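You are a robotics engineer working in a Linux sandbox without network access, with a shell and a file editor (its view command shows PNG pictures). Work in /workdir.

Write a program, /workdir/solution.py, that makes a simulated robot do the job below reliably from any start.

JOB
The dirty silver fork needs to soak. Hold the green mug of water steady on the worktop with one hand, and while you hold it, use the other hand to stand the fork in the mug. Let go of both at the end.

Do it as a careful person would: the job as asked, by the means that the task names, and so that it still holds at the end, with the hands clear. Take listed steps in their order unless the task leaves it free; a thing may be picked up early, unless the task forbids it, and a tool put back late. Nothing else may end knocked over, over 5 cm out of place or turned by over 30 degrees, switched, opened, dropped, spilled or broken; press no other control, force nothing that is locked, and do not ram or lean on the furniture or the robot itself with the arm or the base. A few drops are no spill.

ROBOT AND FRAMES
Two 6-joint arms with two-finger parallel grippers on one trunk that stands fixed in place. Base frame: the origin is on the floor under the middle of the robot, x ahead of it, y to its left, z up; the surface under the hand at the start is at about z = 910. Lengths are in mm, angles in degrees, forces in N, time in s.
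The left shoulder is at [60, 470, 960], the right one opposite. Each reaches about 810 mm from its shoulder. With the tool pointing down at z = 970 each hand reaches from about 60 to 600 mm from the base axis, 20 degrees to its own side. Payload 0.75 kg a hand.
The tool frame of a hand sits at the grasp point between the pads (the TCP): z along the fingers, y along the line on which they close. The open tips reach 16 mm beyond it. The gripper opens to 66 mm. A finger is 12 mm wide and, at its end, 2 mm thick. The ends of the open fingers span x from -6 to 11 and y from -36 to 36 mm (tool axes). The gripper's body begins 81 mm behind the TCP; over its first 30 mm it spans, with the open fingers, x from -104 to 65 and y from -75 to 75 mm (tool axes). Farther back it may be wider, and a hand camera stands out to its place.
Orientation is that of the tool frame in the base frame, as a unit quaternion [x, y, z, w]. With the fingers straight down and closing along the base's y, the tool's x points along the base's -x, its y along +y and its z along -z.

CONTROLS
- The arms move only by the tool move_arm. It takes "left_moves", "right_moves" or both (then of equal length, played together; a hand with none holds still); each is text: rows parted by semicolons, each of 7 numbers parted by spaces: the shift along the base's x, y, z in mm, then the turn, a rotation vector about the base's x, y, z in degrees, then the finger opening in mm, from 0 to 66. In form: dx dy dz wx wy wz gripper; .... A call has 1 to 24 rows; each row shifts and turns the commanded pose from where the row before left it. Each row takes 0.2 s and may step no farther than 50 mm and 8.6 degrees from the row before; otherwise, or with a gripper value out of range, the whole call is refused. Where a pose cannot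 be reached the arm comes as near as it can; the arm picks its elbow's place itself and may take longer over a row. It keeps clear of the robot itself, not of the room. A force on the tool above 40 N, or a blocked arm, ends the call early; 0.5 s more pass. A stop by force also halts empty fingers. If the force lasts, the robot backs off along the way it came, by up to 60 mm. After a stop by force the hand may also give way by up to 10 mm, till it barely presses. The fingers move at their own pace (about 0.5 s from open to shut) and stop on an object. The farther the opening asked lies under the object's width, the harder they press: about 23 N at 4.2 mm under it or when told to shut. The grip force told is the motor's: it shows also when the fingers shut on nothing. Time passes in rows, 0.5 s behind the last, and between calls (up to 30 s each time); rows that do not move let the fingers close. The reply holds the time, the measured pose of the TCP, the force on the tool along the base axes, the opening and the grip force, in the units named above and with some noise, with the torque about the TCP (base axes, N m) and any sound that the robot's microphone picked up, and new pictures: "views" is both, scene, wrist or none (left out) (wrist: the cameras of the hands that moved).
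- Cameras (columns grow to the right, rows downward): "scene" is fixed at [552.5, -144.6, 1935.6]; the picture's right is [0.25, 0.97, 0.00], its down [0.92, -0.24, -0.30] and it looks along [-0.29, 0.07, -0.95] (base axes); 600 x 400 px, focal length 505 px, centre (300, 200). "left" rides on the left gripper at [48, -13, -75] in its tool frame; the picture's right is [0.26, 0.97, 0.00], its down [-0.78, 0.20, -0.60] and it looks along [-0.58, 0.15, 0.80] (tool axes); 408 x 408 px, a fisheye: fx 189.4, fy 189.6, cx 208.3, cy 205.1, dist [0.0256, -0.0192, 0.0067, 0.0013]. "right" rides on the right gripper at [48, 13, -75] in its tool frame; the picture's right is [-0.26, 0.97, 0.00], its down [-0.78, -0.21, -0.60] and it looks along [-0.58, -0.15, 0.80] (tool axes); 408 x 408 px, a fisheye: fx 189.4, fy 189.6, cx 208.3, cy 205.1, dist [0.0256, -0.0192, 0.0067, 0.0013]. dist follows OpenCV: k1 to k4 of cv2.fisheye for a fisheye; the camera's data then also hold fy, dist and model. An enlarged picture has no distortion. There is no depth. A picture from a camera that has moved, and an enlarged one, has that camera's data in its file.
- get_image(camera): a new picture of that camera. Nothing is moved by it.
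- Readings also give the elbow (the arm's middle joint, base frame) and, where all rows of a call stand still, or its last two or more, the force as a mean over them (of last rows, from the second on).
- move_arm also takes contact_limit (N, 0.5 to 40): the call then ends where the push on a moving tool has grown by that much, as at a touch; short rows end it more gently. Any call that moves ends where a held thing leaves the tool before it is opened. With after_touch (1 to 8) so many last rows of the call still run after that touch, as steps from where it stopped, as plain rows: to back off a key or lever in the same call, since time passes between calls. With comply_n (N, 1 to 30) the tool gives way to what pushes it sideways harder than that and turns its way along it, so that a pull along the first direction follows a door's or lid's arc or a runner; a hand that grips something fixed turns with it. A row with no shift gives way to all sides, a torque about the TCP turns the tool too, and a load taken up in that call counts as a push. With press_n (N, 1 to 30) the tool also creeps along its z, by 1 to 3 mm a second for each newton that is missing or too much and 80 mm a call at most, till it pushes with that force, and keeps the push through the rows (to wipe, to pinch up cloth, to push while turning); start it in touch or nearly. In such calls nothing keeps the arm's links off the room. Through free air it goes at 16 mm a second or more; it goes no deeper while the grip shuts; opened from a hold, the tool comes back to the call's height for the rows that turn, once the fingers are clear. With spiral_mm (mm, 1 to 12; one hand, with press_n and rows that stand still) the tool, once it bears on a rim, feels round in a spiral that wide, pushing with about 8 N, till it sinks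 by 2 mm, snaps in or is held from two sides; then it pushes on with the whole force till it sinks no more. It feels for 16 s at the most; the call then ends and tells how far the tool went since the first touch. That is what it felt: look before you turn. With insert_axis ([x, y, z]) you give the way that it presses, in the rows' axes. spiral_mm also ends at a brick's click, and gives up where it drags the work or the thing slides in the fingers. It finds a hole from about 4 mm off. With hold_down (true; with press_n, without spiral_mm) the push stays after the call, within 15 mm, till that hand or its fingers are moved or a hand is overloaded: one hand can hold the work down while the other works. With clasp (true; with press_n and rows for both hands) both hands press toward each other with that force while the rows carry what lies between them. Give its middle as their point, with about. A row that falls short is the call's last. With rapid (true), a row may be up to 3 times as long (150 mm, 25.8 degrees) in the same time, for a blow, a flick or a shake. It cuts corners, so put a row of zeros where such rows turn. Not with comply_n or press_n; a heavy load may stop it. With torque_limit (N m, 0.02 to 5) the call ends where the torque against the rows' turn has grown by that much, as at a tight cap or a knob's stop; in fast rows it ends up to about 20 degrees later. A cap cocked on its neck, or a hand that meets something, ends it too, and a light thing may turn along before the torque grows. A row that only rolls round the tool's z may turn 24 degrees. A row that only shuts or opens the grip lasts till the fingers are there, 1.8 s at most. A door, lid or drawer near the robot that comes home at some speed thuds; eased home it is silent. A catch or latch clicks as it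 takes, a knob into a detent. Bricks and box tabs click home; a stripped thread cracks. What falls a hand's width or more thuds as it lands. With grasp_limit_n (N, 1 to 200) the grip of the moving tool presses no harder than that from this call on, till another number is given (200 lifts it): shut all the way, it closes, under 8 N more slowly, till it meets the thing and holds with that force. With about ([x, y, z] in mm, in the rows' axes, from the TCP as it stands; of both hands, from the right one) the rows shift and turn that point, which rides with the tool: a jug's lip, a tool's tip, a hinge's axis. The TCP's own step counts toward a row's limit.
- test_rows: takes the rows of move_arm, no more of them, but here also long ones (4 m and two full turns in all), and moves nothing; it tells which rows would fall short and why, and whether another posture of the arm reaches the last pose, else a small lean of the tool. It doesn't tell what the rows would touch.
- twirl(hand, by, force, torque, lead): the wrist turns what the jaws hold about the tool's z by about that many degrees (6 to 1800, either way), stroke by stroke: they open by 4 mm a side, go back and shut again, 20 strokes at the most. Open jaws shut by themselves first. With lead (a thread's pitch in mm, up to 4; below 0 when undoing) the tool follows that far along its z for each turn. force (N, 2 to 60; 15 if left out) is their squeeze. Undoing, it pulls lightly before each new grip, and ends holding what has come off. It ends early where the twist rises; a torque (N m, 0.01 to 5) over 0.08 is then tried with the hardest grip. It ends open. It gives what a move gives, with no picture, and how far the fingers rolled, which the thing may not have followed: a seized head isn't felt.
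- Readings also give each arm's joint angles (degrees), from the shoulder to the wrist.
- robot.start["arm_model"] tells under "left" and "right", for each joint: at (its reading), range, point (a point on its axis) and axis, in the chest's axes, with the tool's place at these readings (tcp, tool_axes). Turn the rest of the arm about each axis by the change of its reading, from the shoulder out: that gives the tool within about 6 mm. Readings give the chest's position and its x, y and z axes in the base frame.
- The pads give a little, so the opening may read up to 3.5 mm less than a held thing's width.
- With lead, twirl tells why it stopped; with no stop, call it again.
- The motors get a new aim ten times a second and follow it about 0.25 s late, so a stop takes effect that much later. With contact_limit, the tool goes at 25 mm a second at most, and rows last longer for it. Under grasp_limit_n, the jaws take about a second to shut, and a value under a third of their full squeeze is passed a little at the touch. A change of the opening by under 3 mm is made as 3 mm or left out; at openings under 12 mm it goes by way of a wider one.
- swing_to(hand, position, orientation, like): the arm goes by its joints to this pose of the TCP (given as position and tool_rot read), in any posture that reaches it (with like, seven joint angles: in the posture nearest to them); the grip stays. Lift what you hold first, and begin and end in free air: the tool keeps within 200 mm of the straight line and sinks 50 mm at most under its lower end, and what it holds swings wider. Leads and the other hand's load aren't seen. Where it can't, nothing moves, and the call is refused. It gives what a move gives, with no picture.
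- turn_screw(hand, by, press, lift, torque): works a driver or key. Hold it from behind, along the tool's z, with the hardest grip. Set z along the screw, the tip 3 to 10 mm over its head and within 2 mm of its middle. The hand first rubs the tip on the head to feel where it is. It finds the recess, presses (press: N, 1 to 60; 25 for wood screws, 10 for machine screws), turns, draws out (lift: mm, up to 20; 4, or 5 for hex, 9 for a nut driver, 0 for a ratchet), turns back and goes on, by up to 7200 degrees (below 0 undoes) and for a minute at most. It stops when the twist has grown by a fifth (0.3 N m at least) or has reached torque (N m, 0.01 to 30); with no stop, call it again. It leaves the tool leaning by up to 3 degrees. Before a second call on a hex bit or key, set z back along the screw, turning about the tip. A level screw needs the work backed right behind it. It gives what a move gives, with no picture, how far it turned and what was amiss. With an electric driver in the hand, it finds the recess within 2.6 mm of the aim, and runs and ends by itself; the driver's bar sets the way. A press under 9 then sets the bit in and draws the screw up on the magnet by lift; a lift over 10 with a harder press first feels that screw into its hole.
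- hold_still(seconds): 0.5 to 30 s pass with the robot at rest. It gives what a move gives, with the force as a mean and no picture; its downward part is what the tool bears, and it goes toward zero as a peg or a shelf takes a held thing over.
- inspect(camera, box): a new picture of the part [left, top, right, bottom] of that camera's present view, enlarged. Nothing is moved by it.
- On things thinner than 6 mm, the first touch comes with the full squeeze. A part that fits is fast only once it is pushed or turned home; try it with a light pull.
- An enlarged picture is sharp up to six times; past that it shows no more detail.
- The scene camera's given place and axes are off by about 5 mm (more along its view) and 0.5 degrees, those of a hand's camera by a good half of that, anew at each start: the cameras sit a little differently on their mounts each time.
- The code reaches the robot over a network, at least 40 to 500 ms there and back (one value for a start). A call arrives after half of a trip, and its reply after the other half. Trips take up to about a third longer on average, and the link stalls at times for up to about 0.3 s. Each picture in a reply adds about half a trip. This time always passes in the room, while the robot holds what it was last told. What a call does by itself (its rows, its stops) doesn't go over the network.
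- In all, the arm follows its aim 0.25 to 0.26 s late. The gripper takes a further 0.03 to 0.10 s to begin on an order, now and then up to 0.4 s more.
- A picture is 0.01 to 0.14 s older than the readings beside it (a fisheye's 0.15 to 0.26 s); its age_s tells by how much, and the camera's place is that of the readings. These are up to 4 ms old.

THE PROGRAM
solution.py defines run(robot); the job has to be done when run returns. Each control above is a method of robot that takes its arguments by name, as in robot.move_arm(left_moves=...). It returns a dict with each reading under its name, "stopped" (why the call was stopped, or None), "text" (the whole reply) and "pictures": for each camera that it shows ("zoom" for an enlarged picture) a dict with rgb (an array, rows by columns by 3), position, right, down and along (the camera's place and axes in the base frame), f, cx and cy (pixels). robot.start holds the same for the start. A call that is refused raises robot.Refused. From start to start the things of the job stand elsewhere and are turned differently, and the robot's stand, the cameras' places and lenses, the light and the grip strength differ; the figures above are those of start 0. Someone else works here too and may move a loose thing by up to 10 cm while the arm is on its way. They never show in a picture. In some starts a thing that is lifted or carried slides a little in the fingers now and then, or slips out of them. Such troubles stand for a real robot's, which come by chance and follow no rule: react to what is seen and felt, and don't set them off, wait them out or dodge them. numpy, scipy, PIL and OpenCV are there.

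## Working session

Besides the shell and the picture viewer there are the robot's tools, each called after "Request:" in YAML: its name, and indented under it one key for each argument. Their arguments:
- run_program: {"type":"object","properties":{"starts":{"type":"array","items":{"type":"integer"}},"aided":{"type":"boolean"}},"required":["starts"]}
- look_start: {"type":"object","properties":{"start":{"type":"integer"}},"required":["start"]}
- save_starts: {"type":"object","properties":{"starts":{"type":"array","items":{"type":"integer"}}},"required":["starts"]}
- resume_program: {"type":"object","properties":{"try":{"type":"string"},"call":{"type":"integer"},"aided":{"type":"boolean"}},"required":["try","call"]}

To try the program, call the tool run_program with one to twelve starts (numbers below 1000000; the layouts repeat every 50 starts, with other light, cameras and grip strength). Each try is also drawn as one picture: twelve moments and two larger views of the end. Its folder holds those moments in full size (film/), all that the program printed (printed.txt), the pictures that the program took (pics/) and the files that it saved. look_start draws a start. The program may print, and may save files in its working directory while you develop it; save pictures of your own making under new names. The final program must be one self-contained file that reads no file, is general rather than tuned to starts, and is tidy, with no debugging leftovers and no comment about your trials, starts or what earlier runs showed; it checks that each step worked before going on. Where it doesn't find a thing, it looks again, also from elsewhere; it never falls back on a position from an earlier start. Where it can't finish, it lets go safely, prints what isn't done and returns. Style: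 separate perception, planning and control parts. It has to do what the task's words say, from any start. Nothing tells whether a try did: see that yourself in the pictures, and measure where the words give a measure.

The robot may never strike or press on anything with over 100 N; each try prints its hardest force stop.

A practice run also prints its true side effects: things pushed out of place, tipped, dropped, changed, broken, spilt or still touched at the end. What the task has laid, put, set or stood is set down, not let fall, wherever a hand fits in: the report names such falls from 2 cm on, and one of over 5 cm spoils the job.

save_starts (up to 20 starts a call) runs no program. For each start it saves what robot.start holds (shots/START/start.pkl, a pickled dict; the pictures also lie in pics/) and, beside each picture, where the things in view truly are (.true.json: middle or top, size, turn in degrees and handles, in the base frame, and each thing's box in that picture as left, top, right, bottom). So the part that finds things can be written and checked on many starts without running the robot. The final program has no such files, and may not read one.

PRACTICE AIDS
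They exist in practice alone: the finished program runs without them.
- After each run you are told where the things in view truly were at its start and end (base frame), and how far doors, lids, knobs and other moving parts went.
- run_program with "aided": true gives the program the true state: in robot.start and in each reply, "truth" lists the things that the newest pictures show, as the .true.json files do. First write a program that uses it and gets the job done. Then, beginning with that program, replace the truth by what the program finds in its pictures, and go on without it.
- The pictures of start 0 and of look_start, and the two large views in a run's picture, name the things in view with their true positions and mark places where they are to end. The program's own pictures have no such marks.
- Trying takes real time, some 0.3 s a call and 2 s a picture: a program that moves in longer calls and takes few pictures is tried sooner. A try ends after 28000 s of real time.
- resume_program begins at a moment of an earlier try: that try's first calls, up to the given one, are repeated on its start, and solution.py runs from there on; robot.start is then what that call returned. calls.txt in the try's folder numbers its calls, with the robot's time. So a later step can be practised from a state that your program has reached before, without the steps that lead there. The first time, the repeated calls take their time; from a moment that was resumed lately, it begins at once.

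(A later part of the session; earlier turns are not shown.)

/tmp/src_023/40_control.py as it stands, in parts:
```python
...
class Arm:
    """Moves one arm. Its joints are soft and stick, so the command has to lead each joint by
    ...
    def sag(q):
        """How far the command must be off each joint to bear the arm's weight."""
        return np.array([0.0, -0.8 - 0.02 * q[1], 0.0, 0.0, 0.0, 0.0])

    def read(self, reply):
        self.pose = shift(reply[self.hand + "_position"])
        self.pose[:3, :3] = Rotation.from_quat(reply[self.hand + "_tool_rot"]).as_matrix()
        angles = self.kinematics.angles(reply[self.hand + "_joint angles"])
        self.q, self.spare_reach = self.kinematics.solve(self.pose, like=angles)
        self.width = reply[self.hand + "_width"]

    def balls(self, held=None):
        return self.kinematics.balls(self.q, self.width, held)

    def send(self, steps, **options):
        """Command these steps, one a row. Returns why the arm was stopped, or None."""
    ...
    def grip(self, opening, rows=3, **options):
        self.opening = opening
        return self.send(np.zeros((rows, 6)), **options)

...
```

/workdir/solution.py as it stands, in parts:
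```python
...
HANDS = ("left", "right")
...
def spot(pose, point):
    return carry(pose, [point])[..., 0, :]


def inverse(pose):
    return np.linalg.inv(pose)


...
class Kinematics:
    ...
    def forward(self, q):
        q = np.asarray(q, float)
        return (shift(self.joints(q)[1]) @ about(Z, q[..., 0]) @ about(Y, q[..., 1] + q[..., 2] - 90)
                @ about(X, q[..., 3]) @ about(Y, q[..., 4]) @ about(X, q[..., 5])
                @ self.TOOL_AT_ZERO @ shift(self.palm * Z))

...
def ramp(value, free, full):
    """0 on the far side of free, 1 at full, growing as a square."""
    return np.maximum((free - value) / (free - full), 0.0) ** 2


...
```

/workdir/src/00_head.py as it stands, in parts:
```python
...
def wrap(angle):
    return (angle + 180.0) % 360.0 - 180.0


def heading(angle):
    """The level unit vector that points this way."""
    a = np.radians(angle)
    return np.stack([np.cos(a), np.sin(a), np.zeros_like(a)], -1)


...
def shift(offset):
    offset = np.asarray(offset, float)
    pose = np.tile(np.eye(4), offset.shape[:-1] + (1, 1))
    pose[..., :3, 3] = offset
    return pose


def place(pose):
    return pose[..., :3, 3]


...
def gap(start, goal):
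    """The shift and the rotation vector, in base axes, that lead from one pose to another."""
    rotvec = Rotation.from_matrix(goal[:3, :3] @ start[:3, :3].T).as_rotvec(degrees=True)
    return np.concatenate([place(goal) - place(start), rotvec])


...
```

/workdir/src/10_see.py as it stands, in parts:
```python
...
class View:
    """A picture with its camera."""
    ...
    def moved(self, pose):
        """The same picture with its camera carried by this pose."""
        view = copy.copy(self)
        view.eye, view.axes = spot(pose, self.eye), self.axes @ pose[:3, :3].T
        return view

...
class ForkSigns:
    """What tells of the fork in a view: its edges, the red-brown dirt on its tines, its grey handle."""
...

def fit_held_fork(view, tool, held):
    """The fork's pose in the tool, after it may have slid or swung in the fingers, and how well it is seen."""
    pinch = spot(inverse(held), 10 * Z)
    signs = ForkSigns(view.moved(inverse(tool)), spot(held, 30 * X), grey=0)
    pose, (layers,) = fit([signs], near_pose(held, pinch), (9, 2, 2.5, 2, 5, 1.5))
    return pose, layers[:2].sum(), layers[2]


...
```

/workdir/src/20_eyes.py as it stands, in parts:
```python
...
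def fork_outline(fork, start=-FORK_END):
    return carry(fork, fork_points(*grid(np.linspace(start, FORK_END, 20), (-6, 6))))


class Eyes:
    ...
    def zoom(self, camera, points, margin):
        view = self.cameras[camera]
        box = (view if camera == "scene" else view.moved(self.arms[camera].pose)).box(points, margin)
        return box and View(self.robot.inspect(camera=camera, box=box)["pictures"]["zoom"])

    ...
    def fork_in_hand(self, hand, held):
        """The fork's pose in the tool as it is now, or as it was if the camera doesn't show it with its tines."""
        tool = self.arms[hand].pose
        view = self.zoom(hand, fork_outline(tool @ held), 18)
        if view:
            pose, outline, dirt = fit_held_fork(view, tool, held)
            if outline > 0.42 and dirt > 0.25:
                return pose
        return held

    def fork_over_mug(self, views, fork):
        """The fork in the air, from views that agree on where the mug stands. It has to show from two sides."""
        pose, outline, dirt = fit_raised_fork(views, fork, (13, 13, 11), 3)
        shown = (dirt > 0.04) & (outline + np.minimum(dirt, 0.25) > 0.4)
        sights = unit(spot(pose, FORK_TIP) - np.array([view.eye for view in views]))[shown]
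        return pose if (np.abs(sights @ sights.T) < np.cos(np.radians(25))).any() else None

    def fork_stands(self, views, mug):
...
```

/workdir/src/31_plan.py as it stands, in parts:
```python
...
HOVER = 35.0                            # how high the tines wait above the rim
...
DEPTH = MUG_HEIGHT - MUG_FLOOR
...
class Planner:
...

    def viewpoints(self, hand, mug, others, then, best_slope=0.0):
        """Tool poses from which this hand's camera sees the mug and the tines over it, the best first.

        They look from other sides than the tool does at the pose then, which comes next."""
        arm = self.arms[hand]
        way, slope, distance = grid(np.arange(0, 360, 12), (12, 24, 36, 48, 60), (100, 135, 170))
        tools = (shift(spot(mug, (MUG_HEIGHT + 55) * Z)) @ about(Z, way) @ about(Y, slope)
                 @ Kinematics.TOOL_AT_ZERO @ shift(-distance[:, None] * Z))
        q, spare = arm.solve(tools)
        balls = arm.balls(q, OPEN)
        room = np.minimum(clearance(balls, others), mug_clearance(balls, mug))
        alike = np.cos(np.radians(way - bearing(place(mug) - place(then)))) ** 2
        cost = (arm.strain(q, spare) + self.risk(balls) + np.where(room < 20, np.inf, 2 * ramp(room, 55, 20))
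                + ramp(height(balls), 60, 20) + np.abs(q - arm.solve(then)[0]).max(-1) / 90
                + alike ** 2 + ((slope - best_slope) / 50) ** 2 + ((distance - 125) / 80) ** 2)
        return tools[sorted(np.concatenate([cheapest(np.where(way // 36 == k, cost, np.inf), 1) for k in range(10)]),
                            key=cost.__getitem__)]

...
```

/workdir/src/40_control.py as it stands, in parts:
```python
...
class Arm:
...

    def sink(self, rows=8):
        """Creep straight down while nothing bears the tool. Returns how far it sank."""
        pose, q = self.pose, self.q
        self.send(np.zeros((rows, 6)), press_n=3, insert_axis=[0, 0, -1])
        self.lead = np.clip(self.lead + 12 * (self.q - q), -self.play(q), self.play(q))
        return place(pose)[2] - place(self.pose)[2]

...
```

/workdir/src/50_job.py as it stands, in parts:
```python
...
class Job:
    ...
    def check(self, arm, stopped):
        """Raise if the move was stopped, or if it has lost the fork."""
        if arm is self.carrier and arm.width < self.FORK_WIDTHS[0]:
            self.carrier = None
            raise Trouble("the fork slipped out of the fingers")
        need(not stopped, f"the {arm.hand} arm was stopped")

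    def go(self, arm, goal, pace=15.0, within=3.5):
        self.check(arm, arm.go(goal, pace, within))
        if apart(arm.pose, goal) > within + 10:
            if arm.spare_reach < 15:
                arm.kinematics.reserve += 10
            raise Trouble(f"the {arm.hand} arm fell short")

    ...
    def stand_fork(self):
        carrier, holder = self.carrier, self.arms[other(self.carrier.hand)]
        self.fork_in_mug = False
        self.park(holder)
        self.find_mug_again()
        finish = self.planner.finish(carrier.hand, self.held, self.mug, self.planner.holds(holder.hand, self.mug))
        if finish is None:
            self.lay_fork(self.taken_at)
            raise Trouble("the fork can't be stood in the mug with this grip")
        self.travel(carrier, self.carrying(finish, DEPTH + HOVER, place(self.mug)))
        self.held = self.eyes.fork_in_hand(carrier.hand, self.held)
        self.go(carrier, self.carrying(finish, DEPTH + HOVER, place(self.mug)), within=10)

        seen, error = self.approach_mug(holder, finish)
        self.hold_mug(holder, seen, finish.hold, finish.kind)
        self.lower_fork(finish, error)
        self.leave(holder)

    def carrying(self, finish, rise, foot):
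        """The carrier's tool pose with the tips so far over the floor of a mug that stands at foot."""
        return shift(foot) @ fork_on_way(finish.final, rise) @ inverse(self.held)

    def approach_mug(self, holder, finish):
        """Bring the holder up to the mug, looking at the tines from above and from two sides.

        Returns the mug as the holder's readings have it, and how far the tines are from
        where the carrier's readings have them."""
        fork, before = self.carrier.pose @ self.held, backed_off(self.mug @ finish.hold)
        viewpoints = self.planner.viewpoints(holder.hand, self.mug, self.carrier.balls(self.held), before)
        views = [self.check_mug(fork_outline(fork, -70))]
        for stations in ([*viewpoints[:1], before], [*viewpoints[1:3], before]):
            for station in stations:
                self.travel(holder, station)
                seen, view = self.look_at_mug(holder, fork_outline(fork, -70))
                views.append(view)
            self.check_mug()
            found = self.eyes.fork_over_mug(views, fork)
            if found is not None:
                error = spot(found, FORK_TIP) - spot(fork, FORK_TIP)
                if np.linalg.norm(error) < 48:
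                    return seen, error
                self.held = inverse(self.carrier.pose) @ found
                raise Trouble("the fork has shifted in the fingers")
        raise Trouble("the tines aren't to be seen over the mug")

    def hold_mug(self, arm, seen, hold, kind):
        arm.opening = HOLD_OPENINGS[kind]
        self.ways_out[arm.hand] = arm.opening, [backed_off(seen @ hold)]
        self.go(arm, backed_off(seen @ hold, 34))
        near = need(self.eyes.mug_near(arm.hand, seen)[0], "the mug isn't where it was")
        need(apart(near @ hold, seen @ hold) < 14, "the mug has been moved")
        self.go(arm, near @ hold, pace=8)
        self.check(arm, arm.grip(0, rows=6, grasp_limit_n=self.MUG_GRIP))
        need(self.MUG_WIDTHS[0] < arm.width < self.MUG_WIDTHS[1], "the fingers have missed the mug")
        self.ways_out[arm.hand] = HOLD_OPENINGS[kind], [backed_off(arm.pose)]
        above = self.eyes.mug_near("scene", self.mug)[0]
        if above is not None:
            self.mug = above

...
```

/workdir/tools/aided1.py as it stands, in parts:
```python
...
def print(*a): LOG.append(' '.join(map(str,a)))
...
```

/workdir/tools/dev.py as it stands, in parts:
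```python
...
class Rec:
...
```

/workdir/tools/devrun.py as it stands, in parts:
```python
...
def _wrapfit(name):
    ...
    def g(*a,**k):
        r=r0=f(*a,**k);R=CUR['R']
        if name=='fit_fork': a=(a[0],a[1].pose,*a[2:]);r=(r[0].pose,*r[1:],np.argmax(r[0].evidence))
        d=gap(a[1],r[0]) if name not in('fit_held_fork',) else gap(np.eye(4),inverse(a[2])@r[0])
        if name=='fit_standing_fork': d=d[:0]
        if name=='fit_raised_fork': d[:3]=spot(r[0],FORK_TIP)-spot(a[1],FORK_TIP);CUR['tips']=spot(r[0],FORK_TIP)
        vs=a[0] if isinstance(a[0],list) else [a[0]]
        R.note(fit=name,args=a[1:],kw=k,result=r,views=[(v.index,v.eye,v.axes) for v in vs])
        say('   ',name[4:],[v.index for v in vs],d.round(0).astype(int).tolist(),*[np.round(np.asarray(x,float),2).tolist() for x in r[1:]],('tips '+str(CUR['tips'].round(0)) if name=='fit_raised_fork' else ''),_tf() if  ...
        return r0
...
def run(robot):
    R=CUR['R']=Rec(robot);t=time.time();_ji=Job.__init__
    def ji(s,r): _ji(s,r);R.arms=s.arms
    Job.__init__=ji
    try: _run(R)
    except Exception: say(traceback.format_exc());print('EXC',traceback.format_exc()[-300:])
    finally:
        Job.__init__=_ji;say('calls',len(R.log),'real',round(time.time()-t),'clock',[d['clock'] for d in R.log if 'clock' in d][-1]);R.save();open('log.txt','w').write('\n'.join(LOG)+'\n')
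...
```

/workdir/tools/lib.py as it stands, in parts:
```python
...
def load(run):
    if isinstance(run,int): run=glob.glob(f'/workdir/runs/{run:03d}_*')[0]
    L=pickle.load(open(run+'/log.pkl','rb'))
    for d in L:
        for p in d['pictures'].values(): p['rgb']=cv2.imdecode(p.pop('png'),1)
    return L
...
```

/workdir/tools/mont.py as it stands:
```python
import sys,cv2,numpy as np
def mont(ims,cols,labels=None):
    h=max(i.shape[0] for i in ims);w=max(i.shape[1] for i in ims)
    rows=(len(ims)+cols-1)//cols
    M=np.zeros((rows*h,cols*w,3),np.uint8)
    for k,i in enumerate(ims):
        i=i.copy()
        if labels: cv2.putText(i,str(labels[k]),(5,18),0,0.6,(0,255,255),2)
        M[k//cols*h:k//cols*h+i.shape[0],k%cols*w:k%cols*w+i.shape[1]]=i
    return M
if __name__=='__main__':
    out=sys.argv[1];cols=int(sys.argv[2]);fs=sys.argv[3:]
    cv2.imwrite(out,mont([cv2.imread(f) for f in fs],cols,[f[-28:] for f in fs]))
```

```bash
cd /workdir; cat tools/fits.py; cat tools/lib.py; cut -c1-200 runs/023_start31/log.txt | head -50
```

```text
# usage: fits.py RUN:idx,idx ...   draws the fits made on the pictures with those log indices
exec(open('/workdir/tools/lib.py').read())
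ims=[];lab=[]
for arg in sys.argv[1:]:
    run,idx=arg.split(':');L=load('/workdir/runs/'+run)
    for i in map(int,idx.split(',')):
        p=list(L[i]['pictures'].values())[0];im=bgr(p)
        for d in L:
            for (k,eye,axes) in d.get('views',[]):
                if k!=i: continue
                v=View(p);v.eye,v.axes=eye,axes;pose=d['result'][0]
                if d['fit']=='fit_held_fork': pose=d['args'][0]@pose
                if d['fit']=='fit_mug': pts=np.concatenate([MugSigns(v,place(pose)).marks(pose)[0],HANDLE_LINE]);col=(255,0,255)
                else: pts=ForkSigns(v,place(pose)).marks(pose)[0][:-26:1];col=(0,255,255)
                for u in v.pixels(carry(pose,pts)):
                    if np.all(np.abs(u)<5000): cv2.circle(im,(int(u[0]*4),int(u[1]*4)),3,col,-1,cv2.LINE_AA,2)
        ims.append(im[:400,:400] if im.shape[1]<500 else (im[:,100:500] if 'zoom' in L[i]['pictures'] else cv2.resize(im,(400,267))));lab.append(f'{run[9:]}:{i}')
cv2.imwrite('/workdir/view/v.png',mont(ims,min(4,len(ims)),lab))
import glob,pickle,json,sys,time
sys.path.insert(0,'/workdir/tools')
for f in sorted(glob.glob('/workdir/src/*.py')): exec(compile(open(f).read(),f,'exec'))
np.set_printoptions(precision=1,suppress=True,linewidth=170)
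def shot(s):
    st=pickle.load(open(f'/workdir/shots/{s}/start.pkl','rb'))
    T=json.load(open(f'/workdir/shots/{s}/pics/000_scene.true.json'))['things']
    return st,*true_poses(T)
def true_poses(T):
    m=[t for t in T if t['name']=='dirty mug' and t['foot_top_z'][0]<914]
    f=[t for t in T if t['name']=='dirty fork']
    mug=fork=None
    if m: m=m[0];c=np.array(m['centre'])-18.8*heading(m['yaw']);mug=standing(c[0],c[1],m['yaw'])
    if f: f=f[0];fork=standing(*f['centre'][:2],f['yaw'])
    return mug,fork
from mont import mont
def load(run):
    if isinstance(run,int): run=glob.glob(f'/workdir/runs/{run:03d}_*')[0]
    L=pickle.load(open(run+'/log.pkl','rb'))
    for d in L:
        for p in d['pictures'].values(): p['rgb']=cv2.imdecode(p.pop('png'),1)
    return L
def pics(L,tag): return [(d,p) for d in L if d['tag']==tag for c,p in d['pictures'].items() if c=='zoom']
def bgr(p): return p['rgb'][:,:,::-1].copy()
def draw(view_pic,pts,col=(0,255,255),im=None,r=1):
    im=bgr(view_pic) if im is None else im
    for u in View(view_pic).pixels(pts):
        if np.all(np.abs(u)<5000): cv2.circle(im,(int(round(u[0]*4)),int(round(u[1]*4))),r*4,col,-1,cv2.LINE_AA,2)
    return im
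def sq(im): return cv2.resize(im,(400,400)) if im.shape[1]<500 else cv2.resize(im,(400,267))
def tfork(T):
    f=[t for t in T if t['name']=='dirty fork'];return f[0] if f else None
    mug [6] [-18, 30, 0, 0, 0, 102] 0.58 0.91  
    fork [8] [3, 4, 0, 0, 0, 0] 0.7 0.61  
    mug [3] [-1, 0, 0, 0, 0, 1] 0.35 0.83  
    mug [4] [37, -50, 0, 0, 0, -3] 0.25 0.59  
    mug [5] [5, 13, 0, 0, 0, 1] 0.42 0.2  
survey fork(508 -167 910 y63) mug(510 109 910 y102) front 292.0 | F 503 -164 921 y64 t0 z910 M 503 110 y102
pick 0.4 right [-46.0, 75.0, 180.0, 0.0, 'H', 225.0, 0.0, 16.0, 33.0, 0.3, 0.1]
    fork [16] [-7, 10, -1, -2, 1, 0] 0.71 0.53  
    fork [19] [-1, -3, -1, 1, 0, 0] 0.65 0.51  
    touch True moved [-0. -0. -7.  1. -1.  0.] above limit 23 w 34.3
    held_fork [27] [1, 2, 0, 0, 1, -1] 0.6 0.43  
take_fork w 8.8 | F 500 -162 961 y62 t0 z950 M 503 110 y102
    mug [30] [-18, 30, 0, 0, 0, 102] 0.59 0.92  
find_mug_again (510 109 910 y102) | F 500 -162 961 y62 t0 z950 M 503 110 y102
finish (np.float64(0.4), ('H', 225, 0, 16, 33, 0.3, 0.1))
    held_fork [34] [2, 0, 1, 0, 1, 0] 0.59 0.41  
    mug [37] [0, 0, 0, 0, 0, -1] 0.55 0.91  
    mug [40] [-17, -7, 2, -2, 4, 3] 0.41 1.68  
    mug [44] [-7, 0, 10, -3, 0, 2] 0.47 1.18  
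    mug [46] [0, 0, 0, 0, 0, -1] 0.58 0.92  
    raised_fork [37, 40, 44] [1, -1, 4, -1, 2, -1] [0.55, 0.38, 0.11] [0.38, 0.03, 0.14] tips [ 510.  107. 1051.] | F 485 92 1150 y44 t111 z1055 M 503 110 y102
    mug [51] [-19, 2, -8, -2, 2, -1] 0.45 1.18  
    mug [54] [-3, -9, 14, -2, 2, 2] 0.32 1.28  
    mug [58] [-8, 0, 10, -3, 1, 2] 0.48 1.2  
    mug [60] [0, 0, 0, 0, 0, -1] 0.58 0.92  
    raised_fork [37, 40, 44, 51, 54, 58] [-2, -1, 4, -2, 4, -3] [0.46, 0.39, 0.1, 0.45, 0.08, 0.09] [0.42, 0.03, 0.06, -0.0, -0.0, 0.07] tips [ 507.  106. 1050.] | F 484 91 1156 y44 t112 z1062 M 503 1
!! approach_mug the tines aren't to be seen over the mug | F 484 91 1156 y44 t112 z1062 M 503 110 y102
    mug [66] [-18, 30, 0, 0, 0, 102] 0.53 0.92  
find_mug_again (510 109 910 y102) | F 484 90 1158 y44 t112 z1063 M 503 110 y102
finish (np.float64(0.4), ('H', 225, 0, 16, 33, 0.3, 0.1))
    held_fork [68] [-13, -2, -3, -1, 3, 0] 0.61 0.36  
    mug [71] [0, 0, 0, 0, 0, -1] 0.56 0.94  
    mug [74] [-17, -7, 2, -2, 4, 2] 0.4 1.71  
    mug [78] [-7, 0, 9, -3, 0, 2] 0.45 1.21  
    mug [80] [0, 0, 0, 0, 0, -1] 0.59 0.93  
    raised_fork [71, 74, 78] [-1, -5, -13, -4, 3, 0] [0.5, 0.34, 0.19] [0.36, 0.04, 0.19] tips [ 505.  105. 1032.] | F 485 95 1128 y45 t107 z1032 M 503 110 y102
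    mug [85] [-20, 2, -8, -2, 3, 0] 0.45 1.1  
    mug [88] [-3, -10, 14, -2, 2, 2] 0.32 1.29  
    mug [93] [-8, 0, 10, -3, 1, 2] 0.47 1.33  
    mug [95] [0, 0, 0, 0, 0, -1] 0.59 0.92  
    raised_fork [71, 74, 78, 85, 88, 93] [-2, -4, -14, -4, 3, -1] [0.49, 0.31, 0.21, 0.35, 0.18, 0.2] [0.36, 0.04, 0.18, 0.01, 0.01, 0.14] tips [ 505.  105. 1031.] | F 485 96 1125 y45 t107 z1029 M 503
!! approach_mug the tines aren't to be seen over the mug | F 485 96 1125 y45 t107 z1029 M 503 110 y102
    mug [101] [-18, 30, 0, 0, 0, 102] 0.54 0.91  
find_mug_again (510 109 910 y102) | F 485 96 1124 y45 t106 z1028 M 503 110 y102
finish (np.float64(0.5), ('H', 225, 0, 16, 33, 0.3, 0.2))
    held_fork [103] [14, -2, 4, 0, -6, 0] 0.61 0.42  
    mug [106] [0, 0, 0, 0, 0, -1] 0.55 0.92  
    mug [109] [-17, -7, 3, -3, 3, 2] 0.41 1.66  
    mug [113] [-7, 0, 10, -3, 0, 2] 0.46 1.22  
    mug [115] [0, 0, 0, 0, 0, -1] 0.59 0.91  
```

```bash
cd /workdir; python tools/fits.py 023_start31:34,37,40,44,68,51,54,58,103,106,109,113
```

```text
(no output)
```

View /workdir/view/v.png

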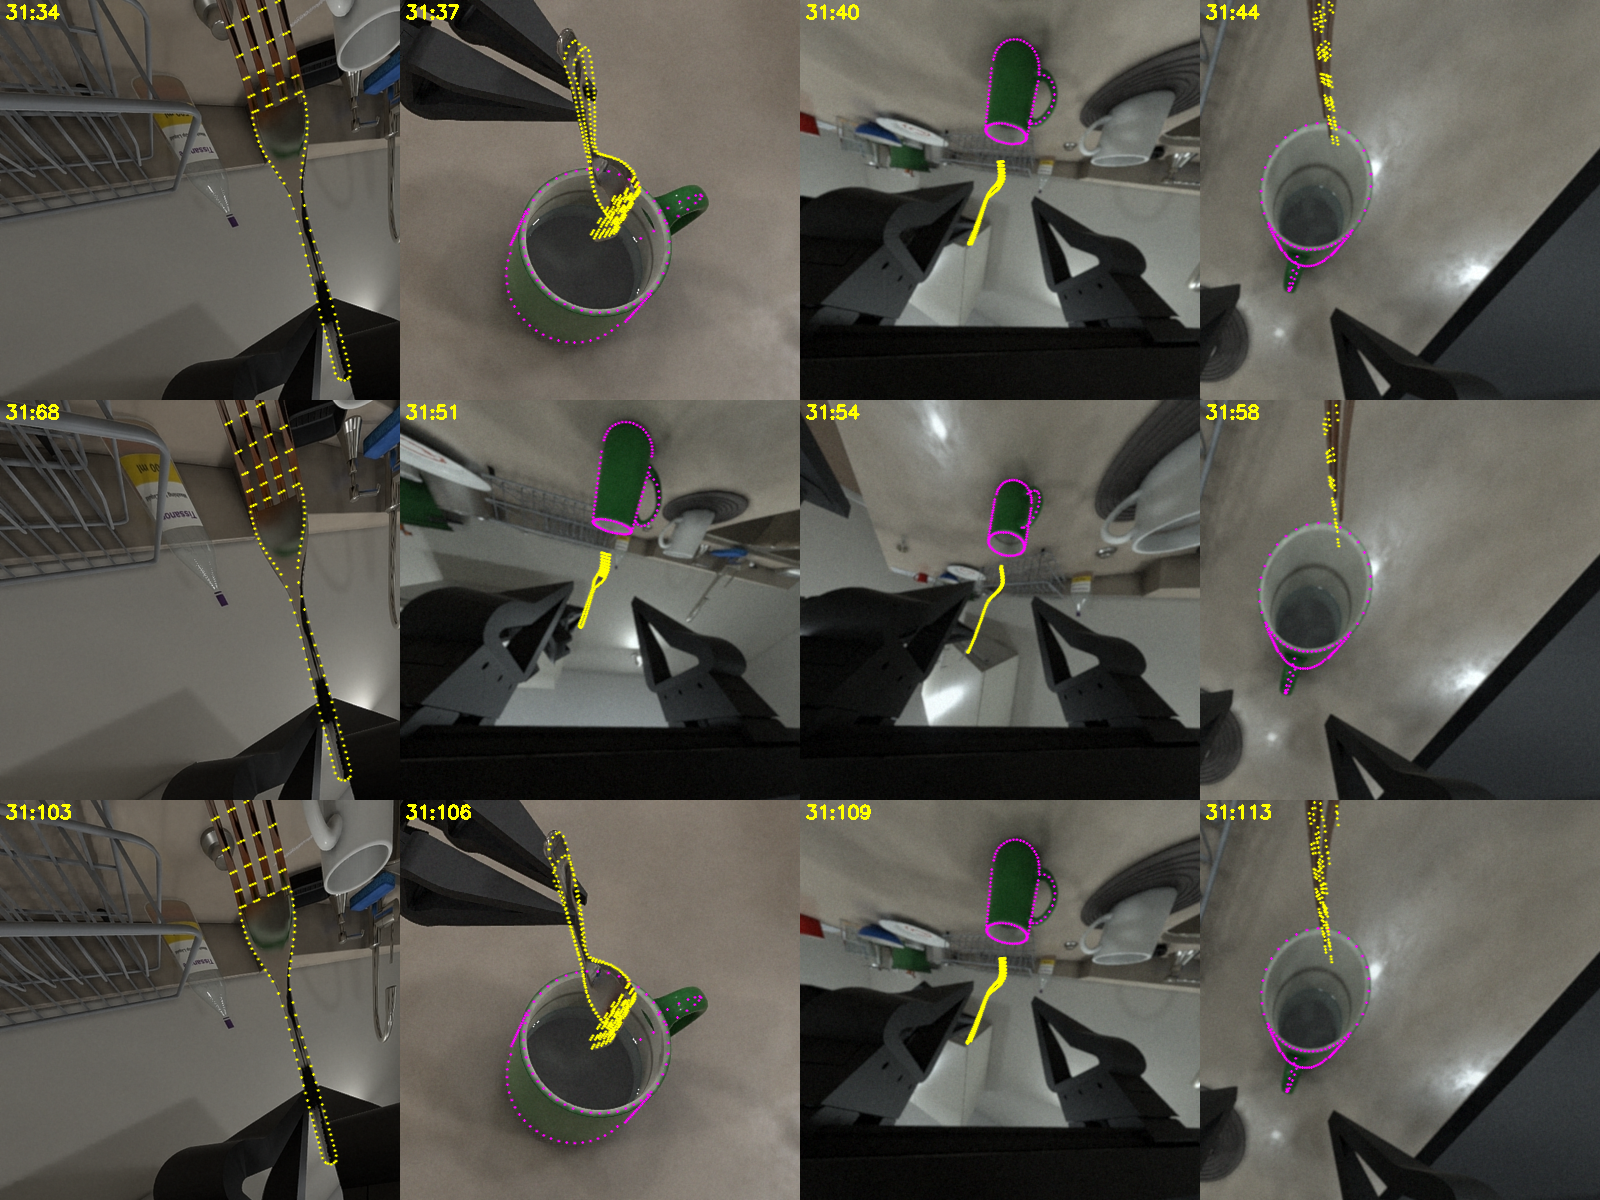

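```bash
cd /workdir; cat > /tmp/p.py <<'E'
exec(open('/workdir/tools/lib.py').read())
L=load('/workdir/runs/023_start31')
for i in range(31,72):
    d=L[i]
    if d['call']=='note': continue
    print(i,d['call'],list(d['kw'])[:1],d.get('clock'),d.get('right_position'),place(d['poses']['right']).round(1),d.get('left_position'))
print([k for k in L[34]])
E
python /tmp/p.py
```

```text
32 move_arm ['right_moves'] 41.9 [481.1, 11.7, 1212.8] [ 478.1 -202.5  967.3] [319.7, 438.5, 1235.3]
33 move_arm ['right_moves'] 44.5 [472.0, 73.8, 1176.1] [ 481.1   11.7 1212.8] [319.7, 438.5, 1235.4]
34 inspect ['camera'] None None [ 472.    73.8 1176.1] None
36 move_arm ['right_moves'] 46.3 [471.8, 74.3, 1185.9] [ 472.    73.8 1176.1] [319.6, 438.5, 1235.4]
37 inspect ['camera'] None None [ 471.8   74.3 1185.9] None
39 move_arm ['left_moves'] 51.6 [471.0, 73.9, 1189.7] [ 471.8   74.3 1185.9] [396.5, 160.4, 1108.8]
40 inspect ['camera'] None None [ 471.8   74.3 1185.9] None
42 move_arm ['left_moves'] 57.5 [470.3, 73.8, 1193.1] [ 471.8   74.3 1185.9] [474.9, 194.6, 1045.2]
43 move_arm ['left_moves'] 58.6 [470.2, 73.8, 1193.5] [ 471.8   74.3 1185.9] [475.5, 193.8, 1046.0]
44 inspect ['camera'] None None [ 471.8   74.3 1185.9] None
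46 inspect ['camera'] None None [ 471.8   74.3 1185.9] None
49 move_arm ['left_moves'] 65.9 [469.7, 73.4, 1196.0] [ 471.8   74.3 1185.9] [345.6, 112.5, 1090.8]
50 move_arm ['left_moves'] 66.8 [469.7, 73.3, 1196.2] [ 471.8   74.3 1185.9] [345.5, 112.5, 1090.6]
51 inspect ['camera'] None None [ 471.8   74.3 1185.9] None
53 move_arm ['left_moves'] 72.5 [469.3, 72.9, 1197.7] [ 471.8   74.3 1185.9] [437.0, 190.3, 1136.7]
54 inspect ['camera'] None None [ 471.8   74.3 1185.9] None
56 move_arm ['left_moves'] 78.4 [469.2, 72.7, 1198.9] [ 471.8   74.3 1185.9] [470.7, 194.2, 1072.5]
57 move_arm ['left_moves'] 80.1 [469.1, 72.7, 1199.3] [ 471.8   74.3 1185.9] [476.3, 196.9, 1049.2]
58 inspect ['camera'] None None [ 471.8   74.3 1185.9] None
60 inspect ['camera'] None None [ 471.8   74.3 1185.9] None
63 move_arm ['left_moves'] 88.1 [468.5, 72.3, 1200.8] [ 471.8   74.3 1185.9] [346.6, 431.8, 1232.6]
64 move_arm ['left_moves'] 89.7 [468.4, 72.2, 1201.0] [ 471.8   74.3 1185.9] [324.6, 439.3, 1241.0]
65 get_image ['camera'] None None [ 471.8   74.3 1185.9] None
66 inspect ['camera'] None None [ 471.8   74.3 1185.9] None
68 inspect ['camera'] None None [ 471.8   74.3 1185.9] None
70 move_arm ['right_moves'] 92.9 [473.5, 77.2, 1172.0] [ 471.8   74.3 1185.9] [324.0, 439.7, 1240.2]
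71 inspect ['camera'] None None [ 473.5   77.2 1172. ] None
['stopped', '0.82 times; it has an f, cx and cy of its own', 'truth', 'pictures', 'call', 'kw', 'tag', 'poses', 'widths']
```

```bash
cd /workdir; cat > /tmp/q.py <<'E'
exec(open('/workdir/tools/lib.py').read())
import os
for run in sorted(glob.glob('/workdir/runs/0[12]*')):
    if not os.path.exists(run+'/log.pkl') or int(run.split('/')[-1][:3])<int(sys.argv[1]): continue
    L=pickle.load(open(run+'/log.pkl','rb'))
    g=[i for i,d in enumerate(L) if d['tag']=='hold_mug' and d['call']=='move_arm' and 'grasp_limit_n' in d['kw']]
    if not g: continue
    i=g[-1];h='left' if 'left_moves' in L[i]['kw'] else 'right'
    P=lambda d:shift(d[h+'_position'])@np.block([[Rotation.from_quat(d[h+'_tool_rot']).as_matrix(),np.zeros((3,1))],[np.zeros((1,3)),1]])
    prev=[d for d in L[:i] if d['call']=='move_arm'][-1]
    later=[d for d in L[i+1:] if d['call']=='move_arm' and d['tag']=='lower_fork']
    if not later: continue
    def mug(d):
        m=[t for t in d.get('truth') or [] if t['name']=='dirty mug' and t['centre'][2]<961.5 and t['size'][2]<100] 
        return m[0] if m else None
    m0=[mug(d) for d in L[:i] if mug(d)];m1=[mug(d) for d in L[i:] if mug(d)]
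    s=''
    if m0 and m1:
        a=m0[-1];ax=lambda m:np.array(m['centre'])-18.8*heading(m['yaw'])
        s=' | held '+str((ax(m1[0])-ax(a)).round(0))+' y%d t%d z%d'%(wrap(m1[0]['yaw']-a['yaw']),m1[0]['tilt'],m1[0]['foot_top_z'][0])+' end '+str((ax(m1[-1])-ax(a)).round(0))+' y%d'%wrap(m1[-1]['yaw']-a['yaw'])
    print(run[14:],h[0],'w',L[i][h+'_width'],'grip',gap(P(prev),P(L[i]))[:3].round(0),'creep',gap(P(L[i]),P(later[-1]))[:3].round(0),round(later[-1]['clock']-L[i]['clock']),'s',s)
E
python /tmp/q.py 18
```

```text
018_start17 r w 14.3 grip [-0.  1. -0.] creep [ 1.  0. -0.] 27 s  | held [0. 0. 1.] y0 t0 z910 end [0. 1. 0.] y0
018_start2 l w 6.1 grip [-0. -0. -3.] creep [2. 1. 0.] 35 s  | held [-3.  0.  2.] y-1 t3 z909 end [-1.  0.  0.] y-2
018_start4 l w 12.9 grip [ 0. -0. -0.] creep [ 1. -0. -0.] 24 s  | held [-0.  0.  1.] y-1 t0 z910 end [1. 0. 0.] y-1
018_start6 l w 14.1 grip [ 1. -1.  1.] creep [ 0. -0.  0.] 27 s  | held [-1.  0.  1.] y1 t0 z910 end [-1. -1.  0.] y1
018_start8 l w 13.9 grip [ 1.  0. -1.] creep [ 0. -0.  0.] 24 s  | held [-0.  0.  1.] y1 t0 z910 end [1. 0. 0.] y1
018_start9 l w 14.1 grip [0. 0. 2.] creep [0. 1. 2.] 19 s  | held [0. 0. 1.] y0 t0 z910 end [-1. -0.  0.] y-1
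019_start11 l w 11.2 grip [-1. -1. -1.] creep [ 0.  0. -0.] 30 s  | held [ 0. -0.  0.] y1 t0 z910 end [ 0. -0.  0.] y1
019_start12 l w 14.9 grip [-0.  0.  0.] creep [-1.  0.  1.] 20 s  | held [ 0. -1.  1.] y-1 t0 z910 end [ 0. -1.  0.] y0
019_start13 l w 14.4 grip [-0. -1.  3.] creep [-1. -0.  2.] 28 s  | held [1. 0. 1.] y-3 t0 z910 end [1. 1. 0.] y-2
019_start14 r w 13.9 grip [1. 2. 1.] creep [-0.  0.  0.] 26 s  | held [ 1. -0.  1.] y1 t0 z910 end [ 1. -0.  0.] y1
019_start16 l w 14.8 grip [ 1. -2.  0.] creep [ 1. -1. -0.] 24 s  | held [0. 1. 1.] y0 t0 z910 end [-0.  0.  0.] y-1
019_start18 r w 11.5 grip [0. 1. 0.] creep [-0.  1. -0.] 27 s  | held [2. 0. 1.] y1 t1 z909 end [1. 0. 0.] y1
019_start19 l w 14.6 grip [-0. -0.  4.] creep [-0. -0.  2.] 20 s  | held [1. 0. 1.] y-1 t0 z910 end [1. 1. 0.] y0
019_start8 l w 13.9 grip [ 1.  0. -2.] creep [ 0. -0.  0.] 22 s  | held [0. 0. 0.] y0 t0 z910 end [0. 0. 0.] y0
020_start19 l w 13.9 grip [-0.  0.  4.] creep [ 0. -0.  3.] 24 s  | held [ 1. -1.  1.] y-1 t0 z910 end [3. 2. 0.] y-1
020_start20 l w 12.5 grip [ 0. -2.  0.] creep [ 0. -0. -0.] 21 s  | held [2. 1. 1.] y-1 t0 z910 end [ 2. -0.  0.] y-1
020_start21 l w 13.8 grip [ 0. -1. -0.] creep [ 0. -0. -0.] 26 s  | held [ 2. -0.  1.] y-6 t0 z910 end [ 2. -0.  0.] y-6
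020_start22 l w 12.2 grip [ 0. -0. -2.] creep [ 0. -0. -0.] 21 s  | held [-1. -2.  1.] y1 t1 z909 end [-2. -2.  0.] y1
020_start23 l w 14.4 grip [-0. -0.  0.] creep [-1.  0.  1.] 24 s  | held [0. 0. 1.] y0 t0 z910 end [0. 1. 0.] y0
020_start24 l w 12.9 grip [ 1. -0. -1.] creep [ 0. -1. -0.] 27 s  | held [-0. -0.  1.] y3 t0 z910 end [-0. -1.  0.] y3
020_start25 l w 10.0 grip [-5. -4. -0.] creep [ 0.  1. -0.] 29 s  | held [ 3. -1.  0.] y-4 t0 z910 end [-5. -2. -1.] y-1
020_start27 l w 12.0 grip [ 1. -1.  0.] creep [ 0.  0. -0.] 28 s  | held [-0. -2.  1.] y2 t1 z910 end [ 1. -1.  0.] y2
023_start25 l w 10.0 grip [-4. -5. -1.] creep [ 0. -0.  0.] 27 s  | held [ 5. -1.  0.] y-4 t0 z910 end [-2. -1. -1.] y1
023_start28 r w 13.2 grip [-0.  1. -0.] creep [ 0.  0. -0.] 28 s  | held [2. 0. 1.] y0 t1 z910 end [2. 1. 0.] y0
023_start30 l w 13.8 grip [1. 0. 4.] creep [-1.  0.  4.] 31 s  | held [1. 0. 1.] y-2 t0 z910 end [2. 3. 0.] y-2
023_start31 l w 14.5 grip [-0. -0. -1.] creep [ 1. -0. -0.] 32 s  | held [-0.  0.  1.] y2 t1 z910 end [-1.  0.  0.] y1
023_start33 l w 13.9 grip [ 1. -1.  0.] creep [ 1. -0. -1.] 25 s  | held [-1. -1.  1.] y1 t0 z910 end [ 0. -1.  0.] y1
023_start34 l w 11.8 grip [-0. -1. -2.] creep [ 0.  0. -0.] 23 s  | held [0. 0. 0.] y0 t0 z910 end [0. 0. 0.] y0
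023_start35 l w 11.9 grip [ 1. -1.  1.] creep [ 1. -1. -0.] 25 s  | held [-1. -1.  1.] y2 t0 z910 end [ 0. -2.  0.] y1
023_start36 l w 6.4 grip [ 0. -1. -2.] creep [-0.  0.  0.] 33 s  | held [1. 2. 0.] y3 t0 z910 end [1. 2. 0.] y3
023_start37 l w 13.8 grip [-2.  1. -1.] creep [-0.  2.  3.] 32 s  | held [-0.  0.  1.] y-2 t0 z910 end [-1.  2.  0.] y-3
023_start38 l w 12.2 grip [-0.  0. -1.] creep [ 0. -0.  0.] 22 s  | held [1. 2. 1.] y-1 t1 z910 end [1. 1. 0.] y-1
023_start39 l w 13.9 grip [0. 0. 4.] creep [1. 1. 3.] 32 s  | held [-1.  1.  1.] y0 t1 z910 end [-3.  1.  0.] y0
```

```bash
cd /workdir; python - <<'E'
import re
def sub(f,a,b,n=1):
    s=open(f).read();assert s.count(a)>=1,(f,a);assert n!=1 or s.count(a)==1,(f,a,s.count(a));open(f,'w').write(s.replace(a,b))
sub('src/10_see.py','''def fit_held_fork(view, tool, held):
    """The fork's pose in the tool, after it may have slid or swung in the fingers, and how well it is seen."""
    pinch = spot(inverse(held), 10 * Z)
    signs = ForkSigns(view.moved(inverse(tool)), spot(held, 30 * X), grey=0)
''','''def fit_held_fork(view, held):
    """The fork's pose in the tool, after it may have slid or swung in the fingers, and how well it is seen."""
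    pinch = spot(inverse(held), 10 * Z)
    signs = ForkSigns(view, spot(held, 30 * X), grey=0)
''')
sub('src/20_eyes.py','''        tool = self.arms[hand].pose
        view = self.zoom(hand, fork_outline(tool @ held), 18)
        if view:
            pose, outline, dirt = fit_held_fork(view, tool, held)
''','''        view = self.zoom(hand, fork_outline(self.arms[hand].pose @ held), 18)
        if view:
            view.eye, view.axes = self.cameras[hand].eye, self.cameras[hand].axes
            pose, outline, dirt = fit_held_fork(view, held)
''')
sub('src/20_eyes.py','''    def fork_over_mug(self, views, fork):
        """The fork in the air, from views that agree on where the mug stands. It has to show from two sides."""
''','''    def fork_over_mug(self, views, fork):
        """The fork in the air, from views that agree on where the mug stands, the one from above first.

        It has to show from two sides or, when many have been tried, at least from above."""
''')
sub('src/20_eyes.py','''        return pose if (np.abs(sights @ sights.T) < np.cos(np.radians(25))).any() else None
''','''        two_sides = (np.abs(sights @ sights.T) < np.cos(np.radians(25))).any()
        return pose if two_sides or (len(views) > 3 and shown[0]) else None
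''')
sub('src/31_plan.py','''    def viewpoints(self, hand, mug, others, then, best_slope=0.0):
        """Tool poses from which this hand's camera sees the mug and the tines over it, the best first.

        They look from other sides than the tool does at the pose then, which comes next."""
''','''    def viewpoints(self, hand, mug, others, then, best_slope=0.0, not_along=Z):
        """Tool poses from which this hand's camera sees the mug and the tines over it, the best first.

        They look from other sides than the tool does at the pose then, which comes next."""
''')
sub('src/31_plan.py','''                + alike ** 2 + ((slope''','''                + alike ** 2 + 1.5 * ramp(-np.abs(heading(way) @ not_along), -0.7, -1)
                + ((slope''')
sub('src/40_control.py','''    def sink(self, rows=8):''','''    def rest(self):
        """Take the lead out of the command, so that the joints don't creep on while the arm waits."""
        still = self.q + self.sag(self.q)
        step, self.lead = gap(*self.kinematics.forward([still + self.lead, still])), np.zeros(6)
        return self.send([step / 2] * 2)

    def sink(self, rows=8):''')
sub('src/50_job.py','''        self.go(carrier, self.carrying(finish, DEPTH + HOVER, place(self.mug)), within=10)
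''','''        self.go(carrier, self.carrying(finish, DEPTH + HOVER, place(self.mug)), within=10)
        self.check(carrier, carrier.rest())
''')
sub('src/50_job.py','''self.carrier.balls(self.held), before)
''','''self.carrier.balls(self.held), before,
                                             not_along=fork[:3, 1])
''')
sub('src/50_job.py','''        self.check(arm, arm.grip(0, rows=6''','''        self.check(arm, arm.rest() or arm.grip(0, rows=6''')
sub('tools/devrun.py',"gap(np.eye(4),inverse(a[2])@r[0])","gap(np.eye(4),inverse(a[1])@r[0])")
sub('tools/devrun.py',"    R=CUR['R']=Rec(robot);","    R=CUR['R']=Rec(robot)\n    if 'left' not in R.start.get('pictures',{}): R.start=dict(R.start,pictures={c:R.get_image(camera=c)['pictures'][c] for c in ('scene',)+HANDS})\n    ")
sub('tools/fits.py',"                if d['fit']=='fit_held_fork': pose=d['args'][0]@pose\n","")
E
tools/build.sh tools/dev.py tools/devrun.py; python -c "import ast;ast.parse(open('solution.py').read())"
python - <<'E'
exec(open('/workdir/tools/lib.py').read())
L=load('/workdir/runs/023_start31')
st=L[0];p=st['pictures']['right'];z=L[34]['pictures']['zoom']
print({k:v for k,v in z.items() if k!='rgb'})
T=lambda d:np.block([[Rotation.from_quat(d['right_tool_rot']).as_matrix(),np.array(d['right_position'])[:,None]],[np.zeros((1,3)),1]])
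a=View(p).moved(inverse(T(st)));b=View(z).moved(inverse(T(L[33])))
print(a.eye,a.axes.round(3).tolist());print(b.eye,b.axes.round(3).tolist())
E
```

```text
{'position': array([ 413.8,   32.8, 1120.8]), 'right': array([-0.7,  0.7,  0.2]), 'down': array([-0.3, -0.6,  0.7]), 'along': array([0.6, 0.4, 0.6]), 'f': 155.6, 'cx': 333.5, 'cy': 333.5, 'age_s': 0.163}
[ 48.3  13.1 -73.8] [[-0.255, 0.967, 0.0], [-0.776, -0.205, -0.596], [-0.577, -0.152, 0.803]]
[ 49.   12.9 -74.5] [[-0.255, 0.967, -0.0], [-0.775, -0.205, -0.597], [-0.577, -0.152, 0.802]]
```

Request:
resume_program:
  try: "023_start29"
  call: 64
  aided: true

```text
start 29: the program ran to its end; ended at 279 s after 98 calls; force stops 6, the hardest at 45 N; side effects: none; picture: runs/025_start29/film.png
truly, at the start (base frame, mm): dirty mug middle [476.0, 69.0, 957.0], turned -97.0 degrees; dirty fork middle [529.0, -152.0, 921.0], turned 81.0 degrees; mug coffee top [478.0, 87.0, 917.0], turned -97.0 degrees; dirty mug middle [540.0, 212.0, 963.0], turned -90.0 degrees; round trivet middle [538.0, 226.0, 913.0], turned -90.0 degrees; dishwasher program dial middle [240.0, 29.0, 777.0], turned to 0.0 degrees (shut 0.0, open 240.0); dirty spoon middle [350.0, -397.0, 919.0], turned -90.0 degrees; sink stopper middle [285.0, 471.0, 918.0], turned -105.0 degrees
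truly, at the end (base frame, mm): dirty mug middle [476.0, 69.0, 957.0], turned -97.0 degrees; dirty fork middle [296.0, 152.0, 919.0], turned 101.0 degrees; mug coffee top [478.0, 87.0, 917.0], turned -97.0 degrees; sink stopper middle [285.0, 471.0, 918.0], turned -105.0 degrees; dirty spoon middle [350.0, -397.0, 919.0], turned -90.0 degrees; dirty mug middle [540.0, 212.0, 963.0], turned -90.0 degrees; round trivet middle [538.0, 226.0, 913.0], turned -90.0 degrees; tap spout middle [716.0, 649.0, 1225.0], turned to 50.0 degrees (shut -50.0, open 50.0)
truly, parts that move: dishwasher program dial turns from 0 (shut) to 240 (open) degrees: 0 at the start, 0 to 0 on the way, 0 at the end; tap spout turns from -50 (shut) to 50 (open) degrees: 50 at the start, 50 to 50 on the way, 50 at the end; disposer button slides from 0 (shut) to 6 (open) mm: -0 at the start, -0 to -0 on the way, -0 at the end
Not done: the fork isn't known to stand in the mug, as the left arm was stopped.
```

Request:
run_program:
  starts: [29,31,37]
  aided: true

```text
start 29: the program ran to its end; ended at 165 s after 86 calls; force stops 0; side effects: none; picture: runs/026_start29/film.png
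truly, at the start (base frame, mm): dirty mug middle [476.0, 69.0, 957.0], turned -97.0 degrees; dirty fork middle [529.0, -152.0, 921.0], turned 81.0 degrees; mug coffee top [478.0, 87.0, 917.0], turned -97.0 degrees; dirty mug middle [540.0, 212.0, 963.0], turned -90.0 degrees; round trivet middle [538.0, 226.0, 913.0], turned -90.0 degrees; dishwasher program dial middle [240.0, 29.0, 777.0], turned to 0.0 degrees (shut 0.0, open 240.0); dirty spoon middle [350.0, -397.0, 919.0], turned -90.0 degrees; sink stopper middle [285.0, 471.0, 918.0], turned -105.0 degrees
truly, at the end (base frame, mm): dirty mug middle [475.0, 69.0, 957.0], turned -98.0 degrees; dirty fork middle [503.0, 79.0, 998.0], turned 166.0 degrees; mug coffee top [478.0, 87.0, 917.0], turned -98.0 degrees; sink stopper middle [285.0, 471.0, 918.0], turned -105.0 degrees; dirty spoon middle [350.0, -397.0, 919.0], turned -90.0 degrees; dirty mug middle [540.0, 212.0, 963.0], turned -90.0 degrees; round trivet middle [538.0, 226.0, 913.0], turned -90.0 degrees; tap spout middle [716.0, 649.0, 1225.0], turned to 50.0 degrees (shut -50.0, open 50.0)
truly, parts that move: dishwasher program dial turns from 0 (shut) to 240 (open) degrees: 0 at the start, 0 to 0 on the way, 0 at the end; tap spout turns from -50 (shut) to 50 (open) degrees: 50 at the start, 50 to 50 on the way, 50 at the end; disposer button slides from 0 (shut) to 6 (open) mm: -0 at the start, -0 to -0 on the way, -0 at the end
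Done: the fork stands in the mug, and both hands are clear.

start 31: the program ran to its end; ended at 155 s after 74 calls; force stops 0; side effects: none; picture: runs/026_start31/film.png
truly, at the start (base frame, mm): dirty mug middle [500.0, 129.0, 957.0], turned 102.0 degrees; dirty fork middle [503.0, -164.0, 921.0], turned 64.0 degrees; mug coffee top [504.0, 112.0, 917.0], turned 102.0 degrees; dishwasher program dial middle [290.0, 129.0, 777.0], turned to 0.0 degrees (shut 0.0, open 240.0); dirty mug middle [590.0, 312.0, 963.0], turned -90.0 degrees; dirty spoon middle [356.0, -400.0, 919.0], turned -90.0 degrees; round trivet middle [588.0, 326.0, 913.0], turned -90.0 degrees
truly, at the end (base frame, mm): dirty mug middle [500.0, 130.0, 957.0], turned 103.0 degrees; dirty fork middle [484.0, 92.0, 996.0], turned 45.0 degrees; mug coffee top [504.0, 112.0, 917.0], turned 103.0 degrees; dirty spoon middle [356.0, -400.0, 919.0], turned -90.0 degrees; sink stopper middle [335.0, 571.0, 918.0], turned -105.0 degrees; dirty mug middle [590.0, 312.0, 963.0], turned -90.0 degrees; round trivet middle [588.0, 326.0, 913.0], turned -90.0 degrees
truly, parts that move: dishwasher program dial turns from 0 (shut) to 240 (open) degrees: 0 at the start, 0 to 0 on the way, 0 at the end; top drawer slides from 0 (shut) to 475 (open) mm: 0 at the start, 0 to 0 on the way, 0 at the end; second drawer slides from 0 (shut) to 475 (open) mm: 0 at the start, 0 to 0 on the way, 0 at the end; disposer button slides from 0 (shut) to 6 (open) mm: -0 at the start, -0 to -0 on the way, -0 at the end
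Done: the fork stands in the mug, and both hands are clear.

start 37: the program ran to its end; ended at 178 s after 86 calls; force stops 0; side effects: none; picture: runs/026_start37/film.png
truly, at the start (base frame, mm): dirty mug middle [485.0, 162.0, 957.0], turned 151.0 degrees; dirty fork middle [551.0, -83.0, 921.0], turned -120.0 degrees; mug coffee top [501.0, 153.0, 917.0], turned 151.0 degrees; dirty spoon middle [450.0, -267.0, 919.0], turned -90.0 degrees; dishwasher program dial middle [340.0, 179.0, 777.0], turned to 0.0 degrees (shut 0.0, open 240.0); dishwasher power button middle [349.0, 237.0, 771.0], slid to -0.0 (shut 0.0, open 2.0); dirty mug middle [640.0, 362.0, 963.0], turned -90.0 degrees
truly, at the end (base frame, mm): dirty mug middle [485.0, 162.0, 957.0], turned 151.0 degrees; dirty fork middle [483.0, 131.0, 996.0], turned 54.0 degrees; mug coffee top [501.0, 153.0, 917.0], turned 151.0 degrees; dirty spoon middle [450.0, -267.0, 919.0], turned -90.0 degrees; sink stopper middle [385.0, 621.0, 918.0], turned -105.0 degrees; dirty mug middle [640.0, 362.0, 963.0], turned -90.0 degrees
truly, parts that move: dishwasher program dial turns from 0 (shut) to 240 (open) degrees: 0 at the start, 0 to 0 on the way, 0 at the end; dishwasher power button slides from 0 (shut) to 2 (open) mm: -0 at the start, -0 to -0 on the way, -0 at the end; dishwasher start button slides from 0 (shut) to 2 (open) mm: -0 at the start, -0 to -0 on the way, -0 at the end; top drawer slides from 0 (shut) to 475 (open) mm: 0 at the start, 0 to 0 on the way, 0 at the end; disposer button slides from 0 (shut) to 6 (open) mm: -0 at the start, -0 to -0 on the way, -0 at the end
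Done: the fork stands in the mug, and both hands are clear.
```

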